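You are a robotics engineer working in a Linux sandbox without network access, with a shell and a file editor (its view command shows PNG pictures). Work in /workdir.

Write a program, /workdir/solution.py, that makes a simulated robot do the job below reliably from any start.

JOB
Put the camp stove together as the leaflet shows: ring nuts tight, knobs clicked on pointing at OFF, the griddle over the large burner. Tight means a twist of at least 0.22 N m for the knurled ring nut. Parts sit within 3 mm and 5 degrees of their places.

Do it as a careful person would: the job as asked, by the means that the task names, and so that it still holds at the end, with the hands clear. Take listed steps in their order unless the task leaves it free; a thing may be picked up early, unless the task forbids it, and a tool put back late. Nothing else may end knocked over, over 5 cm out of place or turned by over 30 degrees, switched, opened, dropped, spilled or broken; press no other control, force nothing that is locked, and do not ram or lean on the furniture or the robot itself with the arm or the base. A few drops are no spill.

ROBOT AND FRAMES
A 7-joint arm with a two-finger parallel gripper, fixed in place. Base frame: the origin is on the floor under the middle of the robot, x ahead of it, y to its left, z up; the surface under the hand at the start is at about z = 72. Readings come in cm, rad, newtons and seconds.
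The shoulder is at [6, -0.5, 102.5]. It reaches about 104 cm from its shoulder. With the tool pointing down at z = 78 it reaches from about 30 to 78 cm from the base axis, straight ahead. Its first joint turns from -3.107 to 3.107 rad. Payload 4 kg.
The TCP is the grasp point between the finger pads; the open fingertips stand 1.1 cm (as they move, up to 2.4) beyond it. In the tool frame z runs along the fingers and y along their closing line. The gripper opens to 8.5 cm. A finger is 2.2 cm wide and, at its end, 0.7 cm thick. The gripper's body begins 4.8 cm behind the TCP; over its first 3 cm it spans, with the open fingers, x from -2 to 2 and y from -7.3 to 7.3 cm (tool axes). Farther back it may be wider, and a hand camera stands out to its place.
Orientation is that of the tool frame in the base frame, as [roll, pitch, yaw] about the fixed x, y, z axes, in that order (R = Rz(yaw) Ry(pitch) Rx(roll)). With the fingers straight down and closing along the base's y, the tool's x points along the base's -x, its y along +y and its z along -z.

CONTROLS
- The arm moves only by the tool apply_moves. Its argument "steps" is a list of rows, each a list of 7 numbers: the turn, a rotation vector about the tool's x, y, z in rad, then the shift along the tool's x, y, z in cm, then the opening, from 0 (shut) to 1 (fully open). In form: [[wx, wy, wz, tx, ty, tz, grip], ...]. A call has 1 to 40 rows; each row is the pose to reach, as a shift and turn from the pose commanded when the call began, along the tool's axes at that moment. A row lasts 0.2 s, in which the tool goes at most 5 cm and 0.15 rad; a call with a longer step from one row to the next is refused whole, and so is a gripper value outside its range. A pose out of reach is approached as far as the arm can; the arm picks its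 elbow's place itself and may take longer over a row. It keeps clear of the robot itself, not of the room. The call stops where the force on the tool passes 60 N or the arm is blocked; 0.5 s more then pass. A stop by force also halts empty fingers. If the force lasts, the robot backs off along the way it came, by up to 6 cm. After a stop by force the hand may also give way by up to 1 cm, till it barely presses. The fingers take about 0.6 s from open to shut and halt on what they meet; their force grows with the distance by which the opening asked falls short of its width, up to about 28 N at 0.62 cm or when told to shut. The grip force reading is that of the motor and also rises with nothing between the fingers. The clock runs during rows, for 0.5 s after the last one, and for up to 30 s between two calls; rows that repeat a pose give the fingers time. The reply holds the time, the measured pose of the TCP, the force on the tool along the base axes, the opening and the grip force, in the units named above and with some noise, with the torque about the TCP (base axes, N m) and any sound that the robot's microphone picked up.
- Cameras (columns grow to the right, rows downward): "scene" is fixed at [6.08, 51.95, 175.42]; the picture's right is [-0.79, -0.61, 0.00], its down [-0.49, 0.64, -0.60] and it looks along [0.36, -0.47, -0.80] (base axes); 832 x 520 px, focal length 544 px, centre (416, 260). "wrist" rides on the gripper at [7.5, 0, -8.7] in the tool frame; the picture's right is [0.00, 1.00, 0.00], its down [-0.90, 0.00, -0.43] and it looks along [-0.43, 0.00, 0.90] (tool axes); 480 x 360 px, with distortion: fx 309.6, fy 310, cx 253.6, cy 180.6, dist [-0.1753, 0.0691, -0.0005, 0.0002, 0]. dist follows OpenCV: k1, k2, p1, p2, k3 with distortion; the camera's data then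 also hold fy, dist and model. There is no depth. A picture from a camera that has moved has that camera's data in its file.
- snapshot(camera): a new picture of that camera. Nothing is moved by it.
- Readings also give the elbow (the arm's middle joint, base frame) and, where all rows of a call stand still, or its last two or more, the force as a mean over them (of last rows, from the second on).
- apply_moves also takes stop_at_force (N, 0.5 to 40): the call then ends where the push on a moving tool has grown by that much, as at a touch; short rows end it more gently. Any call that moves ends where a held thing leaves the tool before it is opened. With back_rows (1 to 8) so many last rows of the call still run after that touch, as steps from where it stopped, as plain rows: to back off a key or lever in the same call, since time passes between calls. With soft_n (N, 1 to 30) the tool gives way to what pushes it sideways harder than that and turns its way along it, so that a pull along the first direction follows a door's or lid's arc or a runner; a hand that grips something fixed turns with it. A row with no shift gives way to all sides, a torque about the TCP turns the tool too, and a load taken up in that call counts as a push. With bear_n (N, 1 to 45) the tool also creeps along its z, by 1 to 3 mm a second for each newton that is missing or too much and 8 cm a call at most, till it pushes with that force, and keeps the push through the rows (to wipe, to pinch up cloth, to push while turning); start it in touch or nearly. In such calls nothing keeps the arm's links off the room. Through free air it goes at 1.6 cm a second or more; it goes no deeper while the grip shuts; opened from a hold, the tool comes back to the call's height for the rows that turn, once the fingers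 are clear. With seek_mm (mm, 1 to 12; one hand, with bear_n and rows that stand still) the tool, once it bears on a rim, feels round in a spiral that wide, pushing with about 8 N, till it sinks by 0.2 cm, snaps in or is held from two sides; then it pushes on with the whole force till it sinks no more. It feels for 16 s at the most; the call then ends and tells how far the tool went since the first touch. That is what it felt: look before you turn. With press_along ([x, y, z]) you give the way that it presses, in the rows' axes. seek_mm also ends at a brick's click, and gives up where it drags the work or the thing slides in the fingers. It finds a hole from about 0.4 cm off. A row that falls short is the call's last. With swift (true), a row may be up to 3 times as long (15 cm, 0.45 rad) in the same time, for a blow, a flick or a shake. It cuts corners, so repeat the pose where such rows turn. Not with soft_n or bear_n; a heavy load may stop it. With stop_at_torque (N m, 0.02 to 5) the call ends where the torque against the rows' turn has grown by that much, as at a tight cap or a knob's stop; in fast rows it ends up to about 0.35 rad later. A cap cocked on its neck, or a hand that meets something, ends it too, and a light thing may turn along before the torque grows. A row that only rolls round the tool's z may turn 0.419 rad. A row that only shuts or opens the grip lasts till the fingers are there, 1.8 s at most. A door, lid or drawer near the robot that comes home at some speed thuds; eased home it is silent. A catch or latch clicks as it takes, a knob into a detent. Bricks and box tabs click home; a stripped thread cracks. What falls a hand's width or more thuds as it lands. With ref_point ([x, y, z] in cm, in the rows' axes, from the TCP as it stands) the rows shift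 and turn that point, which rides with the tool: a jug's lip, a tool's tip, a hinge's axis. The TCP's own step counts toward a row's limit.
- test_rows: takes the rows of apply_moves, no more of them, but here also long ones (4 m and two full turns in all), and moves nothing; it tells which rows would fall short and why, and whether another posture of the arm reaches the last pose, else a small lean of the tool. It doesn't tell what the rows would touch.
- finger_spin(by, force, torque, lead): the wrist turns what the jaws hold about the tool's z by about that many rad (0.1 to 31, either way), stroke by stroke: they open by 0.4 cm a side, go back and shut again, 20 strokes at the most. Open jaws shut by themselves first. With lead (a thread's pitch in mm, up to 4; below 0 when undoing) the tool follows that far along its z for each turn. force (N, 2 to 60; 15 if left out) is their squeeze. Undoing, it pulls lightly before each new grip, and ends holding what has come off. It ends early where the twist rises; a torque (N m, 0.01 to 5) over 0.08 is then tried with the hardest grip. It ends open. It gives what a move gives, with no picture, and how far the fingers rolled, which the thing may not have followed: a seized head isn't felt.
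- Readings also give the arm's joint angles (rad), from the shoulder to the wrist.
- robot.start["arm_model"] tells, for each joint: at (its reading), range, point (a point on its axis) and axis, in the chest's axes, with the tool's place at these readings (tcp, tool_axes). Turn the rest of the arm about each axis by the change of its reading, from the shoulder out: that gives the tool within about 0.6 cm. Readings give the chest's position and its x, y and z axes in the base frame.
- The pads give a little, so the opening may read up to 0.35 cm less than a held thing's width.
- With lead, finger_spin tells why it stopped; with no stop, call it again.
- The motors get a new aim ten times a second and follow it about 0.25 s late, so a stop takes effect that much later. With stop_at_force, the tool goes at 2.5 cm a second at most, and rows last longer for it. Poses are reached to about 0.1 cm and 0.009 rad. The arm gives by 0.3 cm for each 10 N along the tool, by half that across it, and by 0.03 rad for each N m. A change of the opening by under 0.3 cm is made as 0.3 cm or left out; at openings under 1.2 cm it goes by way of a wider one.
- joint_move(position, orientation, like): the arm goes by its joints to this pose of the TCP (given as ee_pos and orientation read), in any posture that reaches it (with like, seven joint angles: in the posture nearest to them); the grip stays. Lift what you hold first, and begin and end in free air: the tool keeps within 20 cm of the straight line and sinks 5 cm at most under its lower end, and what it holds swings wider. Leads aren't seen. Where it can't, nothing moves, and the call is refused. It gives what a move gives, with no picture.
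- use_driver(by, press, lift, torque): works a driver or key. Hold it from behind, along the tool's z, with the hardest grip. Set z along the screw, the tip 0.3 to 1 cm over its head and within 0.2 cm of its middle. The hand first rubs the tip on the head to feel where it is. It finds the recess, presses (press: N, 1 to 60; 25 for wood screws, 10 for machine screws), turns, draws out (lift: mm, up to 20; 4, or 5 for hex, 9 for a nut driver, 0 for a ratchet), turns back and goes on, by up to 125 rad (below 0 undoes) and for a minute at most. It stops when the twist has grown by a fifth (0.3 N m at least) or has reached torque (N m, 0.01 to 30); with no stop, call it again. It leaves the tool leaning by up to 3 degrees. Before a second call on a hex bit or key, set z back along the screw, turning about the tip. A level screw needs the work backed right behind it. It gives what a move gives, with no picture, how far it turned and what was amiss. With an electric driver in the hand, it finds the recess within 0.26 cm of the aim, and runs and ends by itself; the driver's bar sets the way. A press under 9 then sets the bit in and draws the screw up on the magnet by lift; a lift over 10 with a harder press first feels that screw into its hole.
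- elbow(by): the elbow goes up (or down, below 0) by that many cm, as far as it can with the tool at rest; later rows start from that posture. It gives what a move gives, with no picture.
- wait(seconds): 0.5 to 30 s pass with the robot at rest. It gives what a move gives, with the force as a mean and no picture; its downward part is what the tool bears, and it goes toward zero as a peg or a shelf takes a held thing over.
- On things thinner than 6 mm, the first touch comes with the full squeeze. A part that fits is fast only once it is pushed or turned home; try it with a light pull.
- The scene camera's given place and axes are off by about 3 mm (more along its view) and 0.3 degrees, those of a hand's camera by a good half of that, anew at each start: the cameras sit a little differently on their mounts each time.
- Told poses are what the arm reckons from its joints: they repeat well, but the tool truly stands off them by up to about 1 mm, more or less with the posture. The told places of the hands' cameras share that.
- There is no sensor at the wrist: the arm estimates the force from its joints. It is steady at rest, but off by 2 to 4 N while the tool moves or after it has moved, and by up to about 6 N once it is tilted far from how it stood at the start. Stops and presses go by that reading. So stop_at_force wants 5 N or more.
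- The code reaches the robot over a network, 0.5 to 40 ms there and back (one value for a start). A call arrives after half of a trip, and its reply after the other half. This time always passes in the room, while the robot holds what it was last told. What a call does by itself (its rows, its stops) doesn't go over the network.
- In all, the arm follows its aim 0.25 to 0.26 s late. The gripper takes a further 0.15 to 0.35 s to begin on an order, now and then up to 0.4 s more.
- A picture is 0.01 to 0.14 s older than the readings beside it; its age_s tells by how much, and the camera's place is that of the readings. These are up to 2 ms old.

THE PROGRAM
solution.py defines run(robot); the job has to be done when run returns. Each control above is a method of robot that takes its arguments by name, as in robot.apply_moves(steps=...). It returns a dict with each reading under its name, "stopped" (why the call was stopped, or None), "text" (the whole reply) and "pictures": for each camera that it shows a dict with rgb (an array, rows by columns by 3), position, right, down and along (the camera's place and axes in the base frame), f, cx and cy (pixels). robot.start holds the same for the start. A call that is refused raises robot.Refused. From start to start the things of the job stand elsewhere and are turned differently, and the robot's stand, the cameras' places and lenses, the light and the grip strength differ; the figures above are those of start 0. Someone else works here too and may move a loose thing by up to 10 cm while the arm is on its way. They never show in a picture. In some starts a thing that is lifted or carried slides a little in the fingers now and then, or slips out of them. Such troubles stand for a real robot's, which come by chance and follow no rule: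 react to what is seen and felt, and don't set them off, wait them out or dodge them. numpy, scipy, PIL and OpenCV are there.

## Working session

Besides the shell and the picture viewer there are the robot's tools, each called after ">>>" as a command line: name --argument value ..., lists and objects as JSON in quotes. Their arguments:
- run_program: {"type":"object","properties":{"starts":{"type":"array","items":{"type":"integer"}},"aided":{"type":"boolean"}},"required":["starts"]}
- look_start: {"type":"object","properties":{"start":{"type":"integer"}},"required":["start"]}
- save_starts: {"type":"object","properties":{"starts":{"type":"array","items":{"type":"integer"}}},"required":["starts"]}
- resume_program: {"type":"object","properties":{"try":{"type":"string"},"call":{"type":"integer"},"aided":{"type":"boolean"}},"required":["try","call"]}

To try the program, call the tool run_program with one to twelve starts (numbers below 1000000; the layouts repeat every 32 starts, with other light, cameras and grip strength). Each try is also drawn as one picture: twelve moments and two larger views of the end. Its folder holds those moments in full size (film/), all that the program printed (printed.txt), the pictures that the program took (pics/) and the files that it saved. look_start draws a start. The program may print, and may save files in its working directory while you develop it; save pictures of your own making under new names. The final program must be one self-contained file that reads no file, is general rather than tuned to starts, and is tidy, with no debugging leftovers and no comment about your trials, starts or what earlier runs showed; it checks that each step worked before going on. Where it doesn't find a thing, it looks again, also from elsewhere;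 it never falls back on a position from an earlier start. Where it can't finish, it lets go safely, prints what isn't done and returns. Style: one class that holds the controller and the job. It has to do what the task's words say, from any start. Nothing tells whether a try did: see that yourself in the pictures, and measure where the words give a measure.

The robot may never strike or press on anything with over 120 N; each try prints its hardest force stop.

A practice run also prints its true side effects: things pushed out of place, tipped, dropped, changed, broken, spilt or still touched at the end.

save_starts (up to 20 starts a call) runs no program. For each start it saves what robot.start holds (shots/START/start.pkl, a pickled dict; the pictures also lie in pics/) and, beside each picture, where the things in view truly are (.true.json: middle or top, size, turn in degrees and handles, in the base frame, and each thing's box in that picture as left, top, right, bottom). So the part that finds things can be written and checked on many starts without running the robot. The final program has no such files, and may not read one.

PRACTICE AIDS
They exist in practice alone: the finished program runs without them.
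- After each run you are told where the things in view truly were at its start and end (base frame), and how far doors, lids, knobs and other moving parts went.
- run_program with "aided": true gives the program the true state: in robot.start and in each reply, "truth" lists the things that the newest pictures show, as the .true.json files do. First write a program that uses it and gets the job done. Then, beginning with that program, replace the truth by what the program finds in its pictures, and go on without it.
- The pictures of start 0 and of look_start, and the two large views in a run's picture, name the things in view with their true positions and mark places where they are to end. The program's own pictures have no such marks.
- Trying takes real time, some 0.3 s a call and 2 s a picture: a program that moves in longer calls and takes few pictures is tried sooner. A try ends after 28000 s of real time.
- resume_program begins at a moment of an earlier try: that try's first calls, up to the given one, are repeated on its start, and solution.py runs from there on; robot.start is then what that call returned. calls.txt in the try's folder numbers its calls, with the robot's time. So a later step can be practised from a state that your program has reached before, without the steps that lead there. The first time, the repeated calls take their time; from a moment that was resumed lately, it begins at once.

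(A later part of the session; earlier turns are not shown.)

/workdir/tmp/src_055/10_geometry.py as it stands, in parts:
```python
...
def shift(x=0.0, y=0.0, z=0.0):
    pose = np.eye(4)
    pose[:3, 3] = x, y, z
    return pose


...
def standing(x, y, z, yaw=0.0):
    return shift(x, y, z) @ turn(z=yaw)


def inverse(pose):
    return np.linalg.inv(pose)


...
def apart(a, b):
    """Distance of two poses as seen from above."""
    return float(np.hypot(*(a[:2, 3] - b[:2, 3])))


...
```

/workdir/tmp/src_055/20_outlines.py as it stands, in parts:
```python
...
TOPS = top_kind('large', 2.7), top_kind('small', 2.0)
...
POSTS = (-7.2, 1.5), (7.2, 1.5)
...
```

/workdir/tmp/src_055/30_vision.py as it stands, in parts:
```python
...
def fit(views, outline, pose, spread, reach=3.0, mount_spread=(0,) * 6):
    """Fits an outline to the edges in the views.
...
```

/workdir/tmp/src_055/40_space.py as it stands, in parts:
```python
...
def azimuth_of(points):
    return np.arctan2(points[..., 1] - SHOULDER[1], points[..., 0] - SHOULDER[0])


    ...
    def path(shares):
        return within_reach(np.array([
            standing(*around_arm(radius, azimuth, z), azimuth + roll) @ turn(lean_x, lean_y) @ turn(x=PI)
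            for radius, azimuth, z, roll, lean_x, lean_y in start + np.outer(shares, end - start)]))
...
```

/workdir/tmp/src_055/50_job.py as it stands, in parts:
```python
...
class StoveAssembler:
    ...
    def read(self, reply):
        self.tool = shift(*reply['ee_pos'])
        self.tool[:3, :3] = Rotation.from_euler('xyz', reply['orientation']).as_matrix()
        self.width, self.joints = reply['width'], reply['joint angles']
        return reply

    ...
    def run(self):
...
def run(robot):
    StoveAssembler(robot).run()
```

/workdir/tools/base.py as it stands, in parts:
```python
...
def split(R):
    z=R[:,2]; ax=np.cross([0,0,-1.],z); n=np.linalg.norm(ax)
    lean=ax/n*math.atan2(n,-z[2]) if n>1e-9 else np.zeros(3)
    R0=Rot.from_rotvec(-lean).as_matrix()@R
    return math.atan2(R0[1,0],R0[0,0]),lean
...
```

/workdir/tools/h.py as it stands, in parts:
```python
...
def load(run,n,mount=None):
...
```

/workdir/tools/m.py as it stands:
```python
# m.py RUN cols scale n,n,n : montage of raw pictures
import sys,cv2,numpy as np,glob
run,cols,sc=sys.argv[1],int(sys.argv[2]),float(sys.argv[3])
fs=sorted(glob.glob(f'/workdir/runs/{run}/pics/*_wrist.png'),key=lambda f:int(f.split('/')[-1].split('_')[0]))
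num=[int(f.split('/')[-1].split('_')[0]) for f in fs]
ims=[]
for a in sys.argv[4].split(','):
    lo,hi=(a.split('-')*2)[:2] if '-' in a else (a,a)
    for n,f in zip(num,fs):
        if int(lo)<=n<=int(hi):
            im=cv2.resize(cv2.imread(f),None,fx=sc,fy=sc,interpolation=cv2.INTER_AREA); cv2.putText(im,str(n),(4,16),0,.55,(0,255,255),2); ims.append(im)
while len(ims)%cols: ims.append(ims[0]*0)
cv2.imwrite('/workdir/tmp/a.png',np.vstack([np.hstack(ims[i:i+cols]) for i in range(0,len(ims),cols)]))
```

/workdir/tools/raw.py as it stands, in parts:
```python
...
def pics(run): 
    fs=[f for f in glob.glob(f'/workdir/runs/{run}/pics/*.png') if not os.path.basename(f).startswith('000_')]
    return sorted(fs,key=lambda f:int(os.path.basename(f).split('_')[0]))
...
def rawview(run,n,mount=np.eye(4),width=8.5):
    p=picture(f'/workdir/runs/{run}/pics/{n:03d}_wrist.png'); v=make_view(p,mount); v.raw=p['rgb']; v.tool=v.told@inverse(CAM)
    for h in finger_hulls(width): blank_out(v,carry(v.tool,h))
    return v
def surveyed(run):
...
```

```bash
cd /workdir && python3 - <<'E'
import cv2,glob,numpy as np
ims=[]
for d in sorted(glob.glob('runs/055_start*')):
    f=sorted(glob.glob(d+'/pics/*_wrist.png'),key=lambda f:int(f.split('/')[-1].split('_')[0]))
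    im=cv2.resize(cv2.imread(f[-1]),None,fx=.85,fy=.85,interpolation=cv2.INTER_AREA); cv2.putText(im,d[-3:],(4,20),0,.7,(0,255,255),2); ims.append(im)
    print(d[-3:],len(f),end='; ')
cv2.imwrite('tmp/end055.png',np.vstack([np.hstack(ims[i:i+4]) for i in range(0,12,4)]))
E
```

```text
229 160; 230 148; 231 138; 232 138; 233 153; 234 143; 235 137; 236 145; 237 163; 238 152; 239 152; 240 167; 
```

View /workdir/tmp/end055.png

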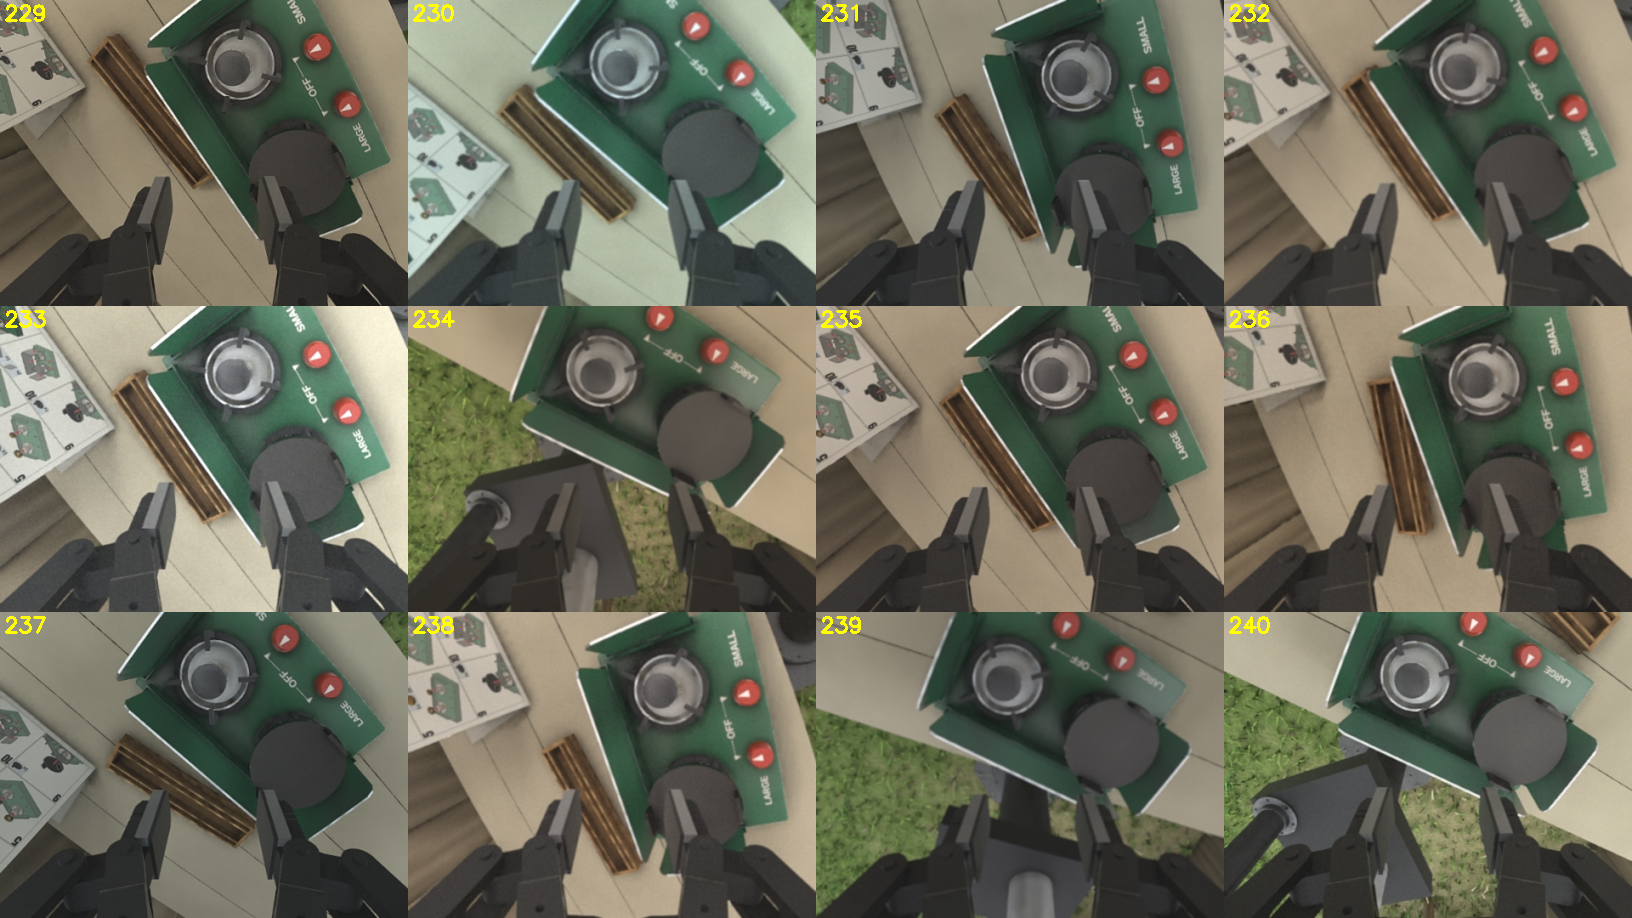

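```bash
cd /workdir && sed -n 76,131p src/20_outlines.py && cat > tools/top1.py <<'E'
exec(open('/workdir/tools/raw.py').read())
from multiprocessing import Pool
def one(run):
    j=surveyed(run)
    nums=[int(os.path.basename(f).split('_')[0]) for f in pics(run) if 'wrist' in f][-40:]
    seat=j.stove@shift(*POSTS[1],4.38); az=azimuth_of(seat[:3,3]); seat=standing(*seat[:3,3],az)
    views=[]
    for n in nums:
        v=rawview(run,n,j.mount,4.4); f=fit([v],TOPS[1].outline,seat,(.15,.15,.01,0,0,0),4.)
        if f.match>.5 and f.seen>.7 and apart(f.pose,seat)<.45: views.append((n,v,f))
    if not views: return run
    f=fit([v for _,v,_ in views],TOPS[1].outline,seat,(.2,.2,.1,0,0,0),4.)
    each=np.array([(inverse(seat)@g.pose)[:2,3] for _,_,g in views])
    return f'{run[-3:]} n{len(views)} joint {(inverse(seat)@f.pose)[:3,3]} median {np.median(each,0)} sd {each.std(0)}'
if __name__=='__main__':
    with Pool(2) as p:
        for r in p.imap(one,[os.path.basename(d) for a in sys.argv[1:] for d in sorted(glob.glob(f'/workdir/runs/{a}_start*'))]): print(r)
E
OMP_NUM_THREADS=1 timeout 560 python3 tools/top1.py 051 055
```

```text
    return poses


def kind_of(name, colour, patch, profile, circles, marks=None, symmetry=0, height=None):
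    """Describes a round part.

    patch is the inner radius and the height of its coloured face, and circles are the edges that
    show best while it stands upright; marks show its yaw, and repeat symmetry times in a turn.
    """
    radius, top = np.max(profile, axis=0)
    rounds, middle = np.vstack([circle(*c) for c in circles]), shift(z=top / 2)
    marks = None if marks is None else repeated(marks, symmetry)
    return SimpleNamespace(
        name=name, family=name.split()[-1], colour=colour, radius=radius, height=height or top, patch=patch,
        middle=middle, rests=resting_poses(profile, middle) if radius < 3 else [np.eye(4)],
        face=circle((radius + patch[0]) / 2, patch[1])[:, :3], body=turned_outline(profile), rounds=rounds,
        marks=marks, symmetry=symmetry, outline=rounds if marks is None else np.vstack([rounds, marks]))


def cup_kind(size, r):
    return kind_of(f'{size} burner cup', 'silver', (0.0, 2.3),
                   [(0.96, 0), (1.42, 0), (r, 1.6), (r, 2.5), (r - 0.25, 2.5)],
                   [(r, 2.5), (r - 0.25, 2.5), (r - 0.43, 1.7, FAR)])


def ring_kind(size, r):
    return kind_of(f'{size} flame ring', 'brass', (r - 0.7, 1.3),
                   [(r - 0.85, 0), (r - 0.55, 0), (r, 0.58), (r, 1.5), (r - 0.66, 1.5)],
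                   [(r, 1.5), (r - 0.66, 1.5), (r, 0.6, NEAR)])


def top_kind(size, r):
    return kind_of(f'{size} burner top', 'dark', (0.0, 0.9),
                   [(0, 0), (r - 1.07, 0), (r, 0.55), (r, 1.17), (0, 1.3)], [(r, 1.17, FAR), (r, 0.5, NEAR)])


def shield_kind(size, length):
    return SimpleNamespace(name=f'{size} wind shield', family='shield', radius=length / 2, height=10.0,
                           symmetry=2, outline=shield_outline(length))


BOWL = kind_of('drip bowl', 'silver', (1.2, 1.0), [(2.2, 0), (4.4, 1.4), (4.13, 1.4), (1.16, 0.28)],
               [(4.4, 1.4), (4.13, 1.4), (1.16, 0.28)])
NUT = kind_of('ring nut', 'brass', (1.05, 0.9), [(1.27, 0), (1.7, 0), (1.7, 1.1), (1.27, 1.1)],
              [(1.7, 1.1), (1.27, 1.1), (1.7, 0.0, NEAR)])
CUPS = cup_kind('large', 2.6), cup_kind('small', 1.9)
RINGS = ring_kind('large', 2.6), ring_kind('small', 1.9)
TOPS = top_kind('large', 2.7), top_kind('small', 2.0)
SUPPORT = kind_of('pan support', 'dark', (4.4, 0.8), [(5.2, 0), (5.2, 1.55), (4.47, 1.55), (4.47, 0)],
                  [(5.2, 1.55, FAR), (4.47, 1.55, NEAR), (5.2, 0.0, NEAR), (4.47, 0.0, FAR)],
                  rectangle(3.1, 5.15, -0.225, 0.225, 6.6, 0.25), 4, 6.6)
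KNOB = kind_of('knob', 'red', (0.4, 1.1), [(0.35, 0), (1.6, 0), (1.39, 2.04), (0, 2.04)],
               [(1.39, 2.04, FAR), (1.6, 0.0, NEAR)],
               polygon([(1.2, 0, 2.17), (-0.12, 0.4, 2.17), (-0.12, -0.4, 2.17)], 0.15), 1, 2.17)
GRIDDLE = kind_of('griddle', 'dark', (0.0, 0.5), [(5.7, 0), (5.7, 1.0), (0, 1.0)], [(5.7, 1.0)],
                  rectangle(4.98, 5.38, -1.1, 1.1, 3.6, 0.2), 2, 3.6)
217 n5 joint [ 0.    0.06 -0.04] median [0.02 0.04] sd [0.02 0.03]
218 n8 joint [ 0.12  0.04 -0.02] median [0.1  0.06] sd [0.03 0.04]
219 n14 joint [ 0.1  -0.01 -0.02] median [ 0.1  -0.01] sd [0.05 0.05]
220 n9 joint [ 0.14  0.08 -0.04] median [0.14 0.08] sd [0.02 0.04]
221 n7 joint [-0.05  0.03  0.  ] median [-0.06  0.04] sd [0.06 0.07]
222 n11 joint [-0.   -0.11 -0.11] median [ 0.   -0.08] sd [0.05 0.04]
223 n10 joint [ 0.02 -0.05 -0.01] median [ 0.03 -0.04] sd [0.04 0.03]
224 n13 joint [-0.06 -0.04 -0.04] median [-0.05 -0.04] sd [0.05 0.06]
225 n14 joint [ 0.11 -0.03 -0.05] median [ 0.1  -0.03] sd [0.05 0.04]
226 n12 joint [-0.04 -0.02 -0.04] median [-0.04 -0.  ] sd [0.04 0.03]
227 n10 joint [ 0.11  0.02 -0.01] median [0.11 0.03] sd [0.04 0.04]
228 n13 joint [-0.06  0.1   0.  ] median [-0.05  0.07] sd [0.07 0.05]
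229 n14 joint [ 0.15 -0.05 -0.01] median [ 0.13 -0.04] sd [0.04 0.04]
230 n8 joint [ 0.15  0.03 -0.01] median [0.13 0.01] sd [0.05 0.07]
231 n9 joint [-0.03 -0.05  0.02] median [-0.03 -0.07] sd [0.03 0.05]
232 n12 joint [ 0.11  0.04 -0.03] median [0.09 0.05] sd [0.04 0.05]
233 n11 joint [ 0.23 -0.   -0.03] median [ 0.21 -0.01] sd [0.05 0.03]
234 n3 joint [ 0.02 -0.01 -0.12] median [ 0.03 -0.01] sd [0.04 0.03]
235 n10 joint [-0.08 -0.   -0.03] median [-0.06 -0.  ] sd [0.03 0.03]
236 n12 joint [ 0.17 -0.1   0.  ] median [ 0.15 -0.09] sd [0.04 0.02]
237 n11 joint [ 0.2   0.06 -0.02] median [0.21 0.07] sd [0.03 0.04]
238 n7 joint [ 0.08 -0.12  0.  ] median [ 0.04 -0.12] sd [0.04 0.04]
239 n9 joint [ 0.07  0.08 -0.  ] median [0.08 0.08] sd [0.06 0.07]
240 n6 joint [ 0.16  0.07 -0.03] median [0.15 0.06] sd [0.02 0.03]
```

```bash
cd /workdir && python3 - <<'E'
import cv2,glob,json,numpy as np
rows=[]
for d in sorted(glob.glob('runs/055_start*')):
    fs=sorted(glob.glob(d+'/pics/*_wrist.png'),key=lambda f:int(f.split('/')[-1].split('_')[0]))
    n=[int(f.split('/')[-1].split('_')[0]) for f in fs]
    z=[json.load(open(f[:-3]+'json'))['position'][2] for f in fs]
    i=next(k for k in range(18,len(n)) if z[k]<92 and n[k+1]-n[k]>=4 ); groups=[]
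    while i<len(n)-1:
        k=i
        while k+1<len(n) and n[k+1]-n[k]<=4 and z[k+1]>89: k+=1
        if k-i>=6: groups.append((i,k))
        i=k+1
    print(d[-3:],len(n),[(n[a],n[b],b-a) for a,b in groups])
    for a,b in groups:
        if len(n)-b<22: continue
        ims=[]
        for k in (a-2,a-1,a,a+1,a+2,a+3,b-1,b,b+1):
            im=cv2.resize(cv2.imread(fs[k]),None,fx=.36,fy=.36,interpolation=cv2.INTER_AREA); cv2.putText(im,f'{d[-3:]}:{n[k]}',(3,14),0,.5,(0,255,255),2); ims.append(im)
        rows.append(np.hstack(ims))
cv2.imwrite('tmp/a.png',np.vstack(rows)); print(len(rows))
E
```

```text
229 160 [(269, 289, 8), (301, 323, 8), (447, 461, 7)]
230 148 [(162, 176, 6), (402, 421, 7)]
231 138 [(377, 393, 7)]
232 138 [(288, 304, 6), (378, 393, 7)]
233 153 [(113, 132, 8), (323, 339, 6), (419, 435, 7)]
234 143 [(381, 395, 7)]
235 137 [(380, 394, 7)]
236 145 [(381, 397, 7)]
237 163 [(87, 107, 8), (344, 368, 9), (440, 456, 7)]
238 152 [(71, 97, 8), (425, 442, 7)]
239 152 [(304, 347, 16), (421, 437, 7)]
240 167 [(89, 123, 15), (315, 330, 6), (347, 377, 13), (450, 467, 7)]
18
```

View /workdir/tmp/a.png

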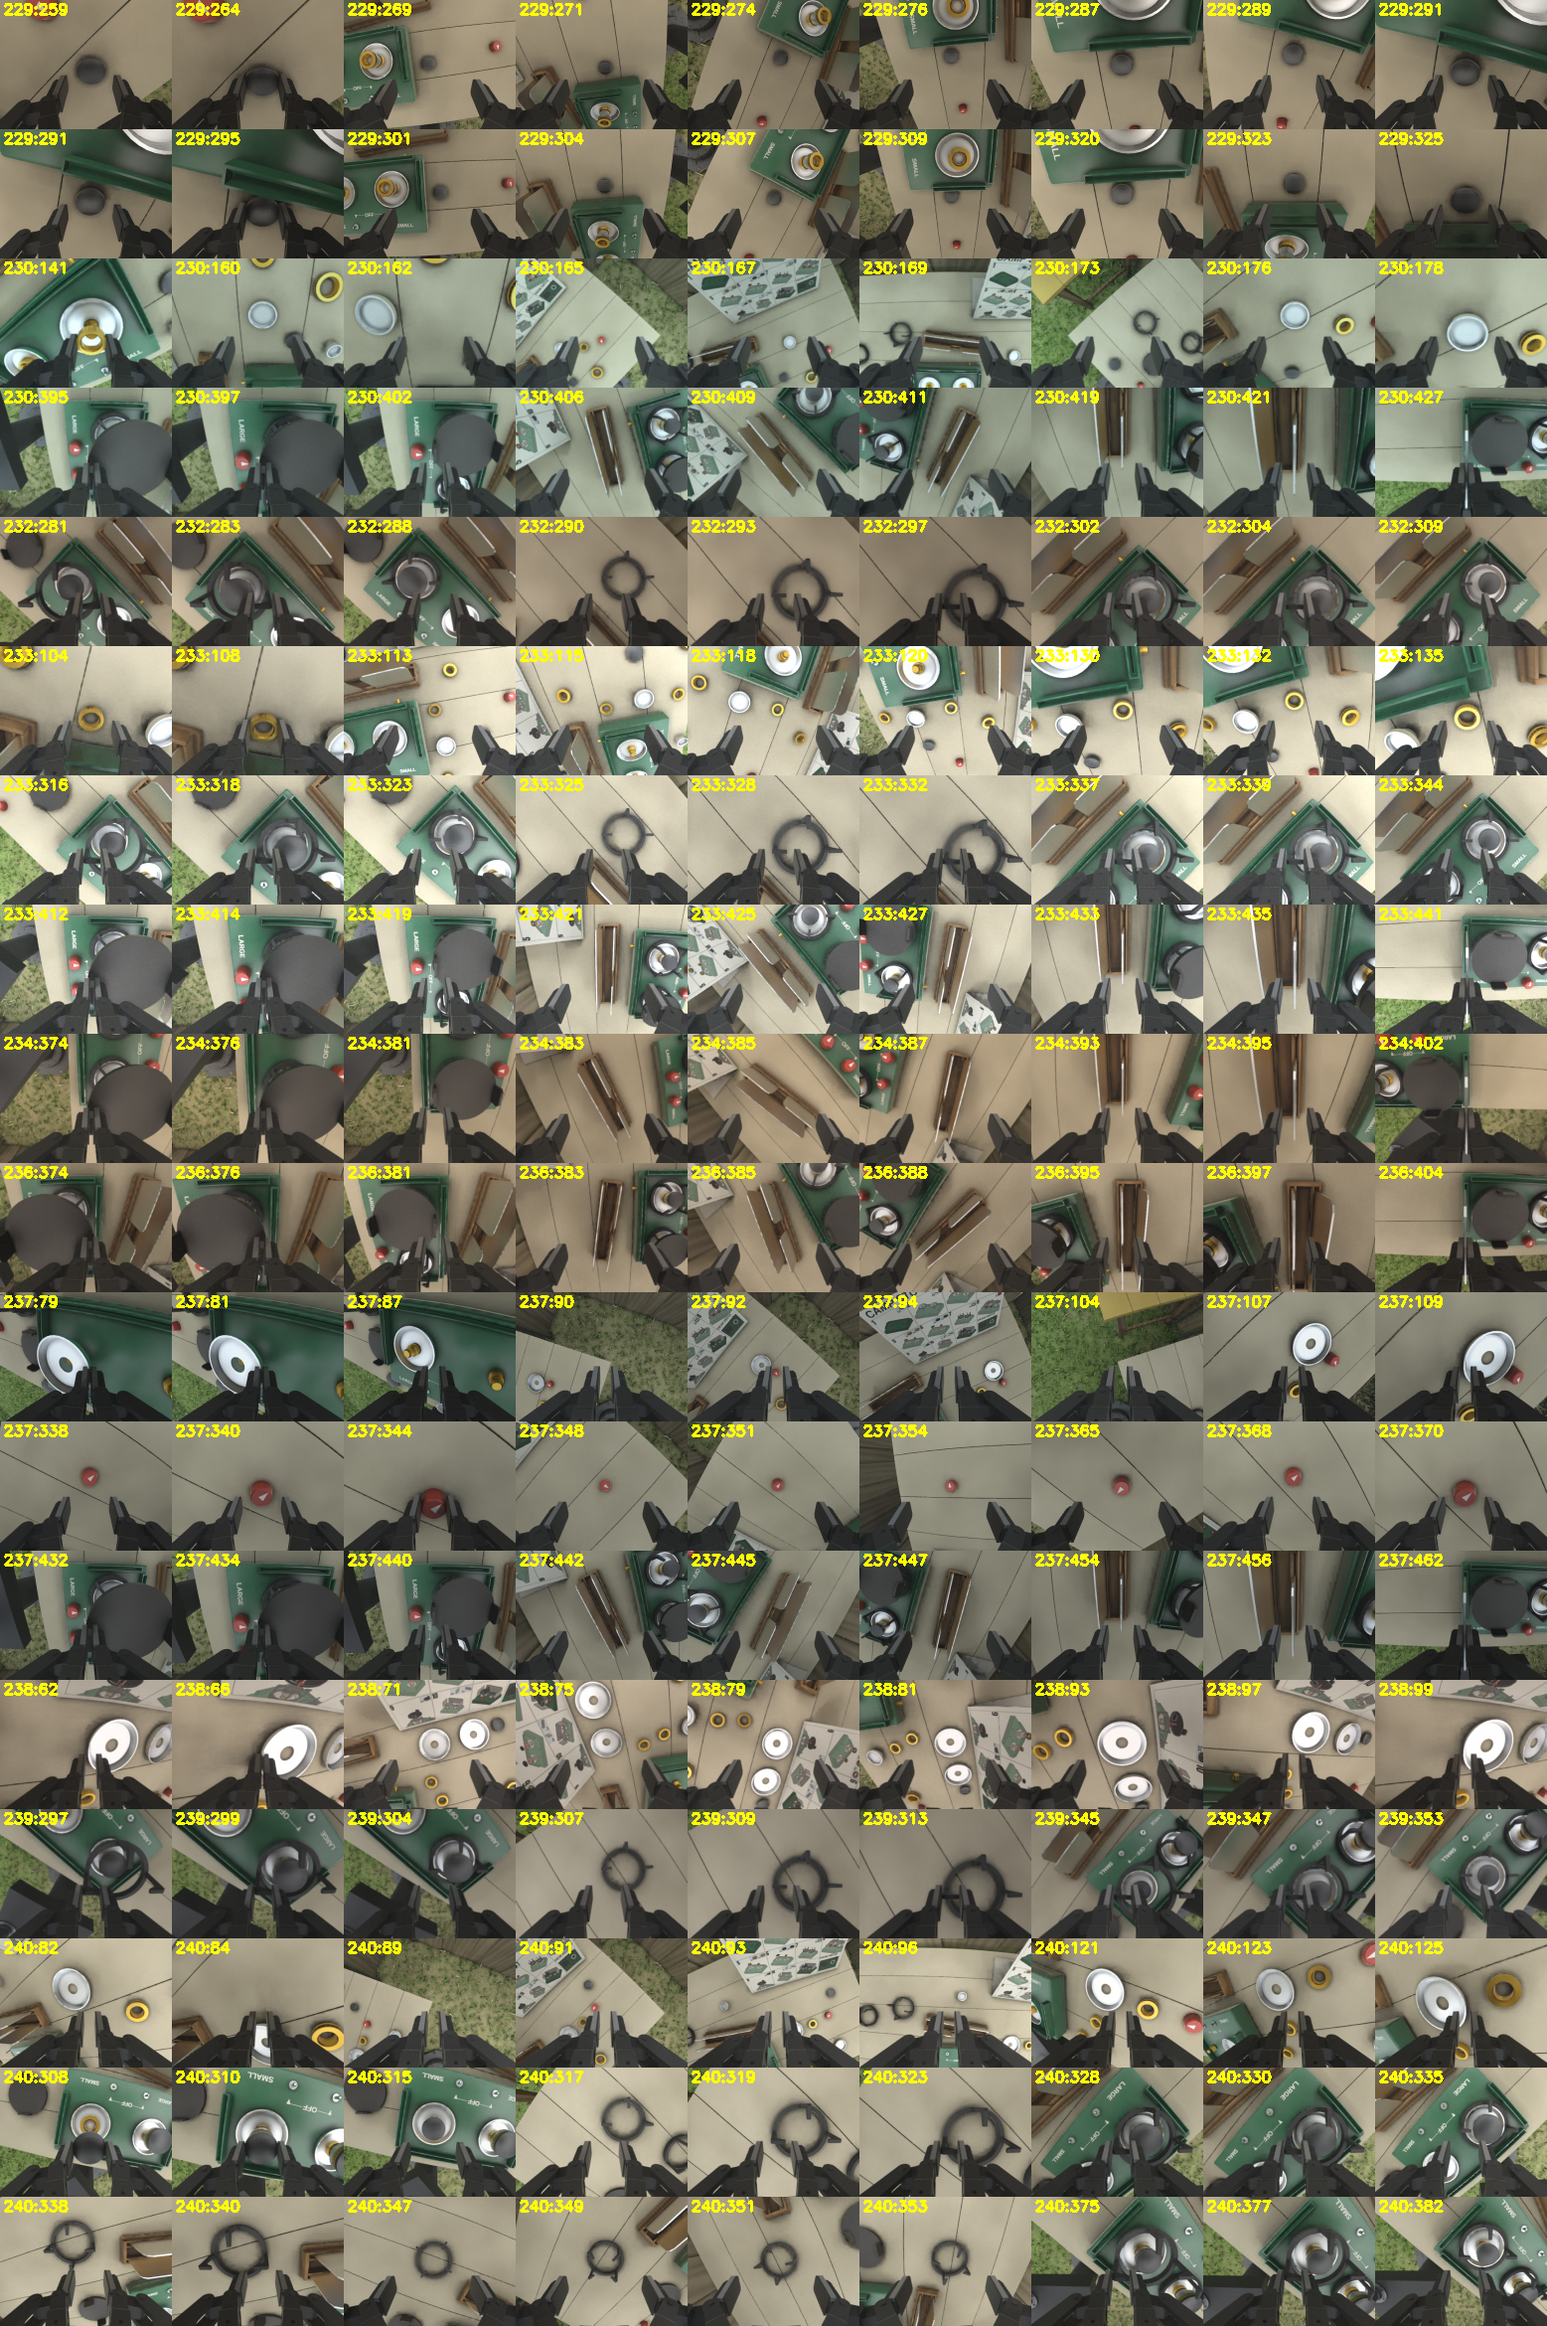

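```bash
cd /workdir && python3 tools/m.py 055_start239 8 0.4 307-347 && cp tmp/a.png tmp/b.png && python3 tools/m.py 055_start240 8 0.4 338-377 && python3 -c "
import cv2,numpy as np
cv2.imwrite('tmp/c.png',np.vstack([cv2.imread('tmp/b.png'),cv2.imread('tmp/a.png')]))" && cmp solution.py tmp/final_055.py && cmp solution.py runs/055_start240/solution.py && echo same
```

```text
same
```

View /workdir/tmp/c.png

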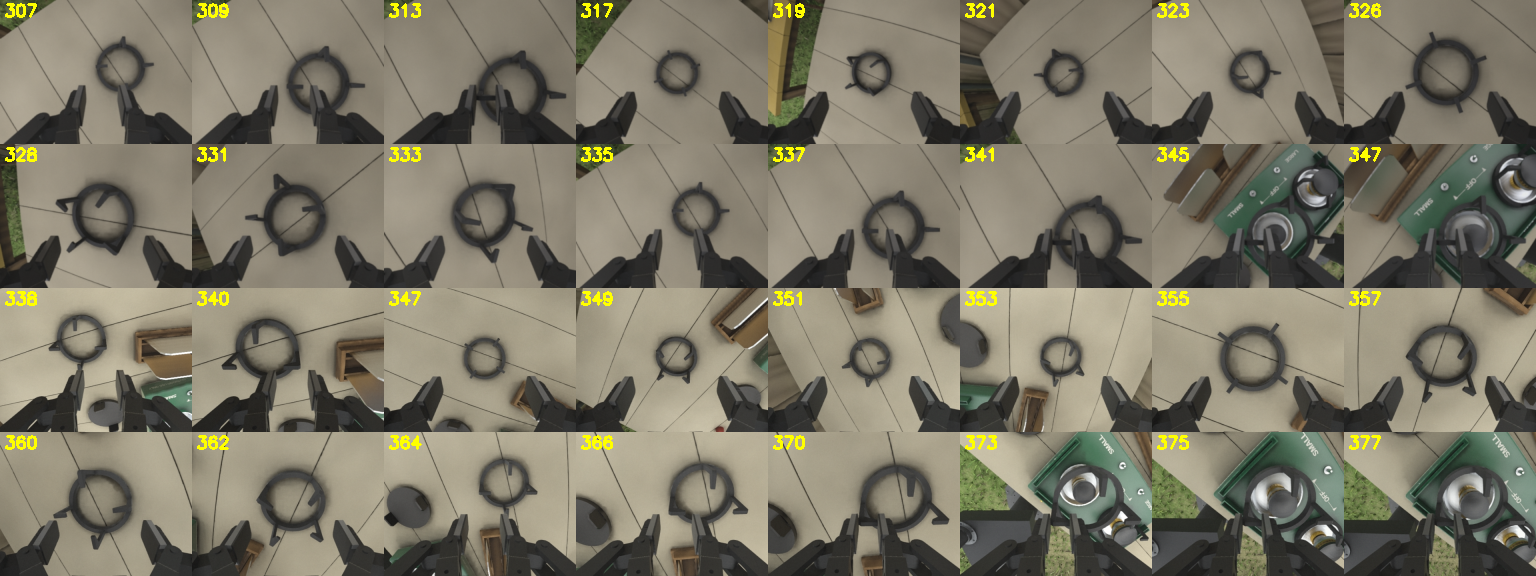

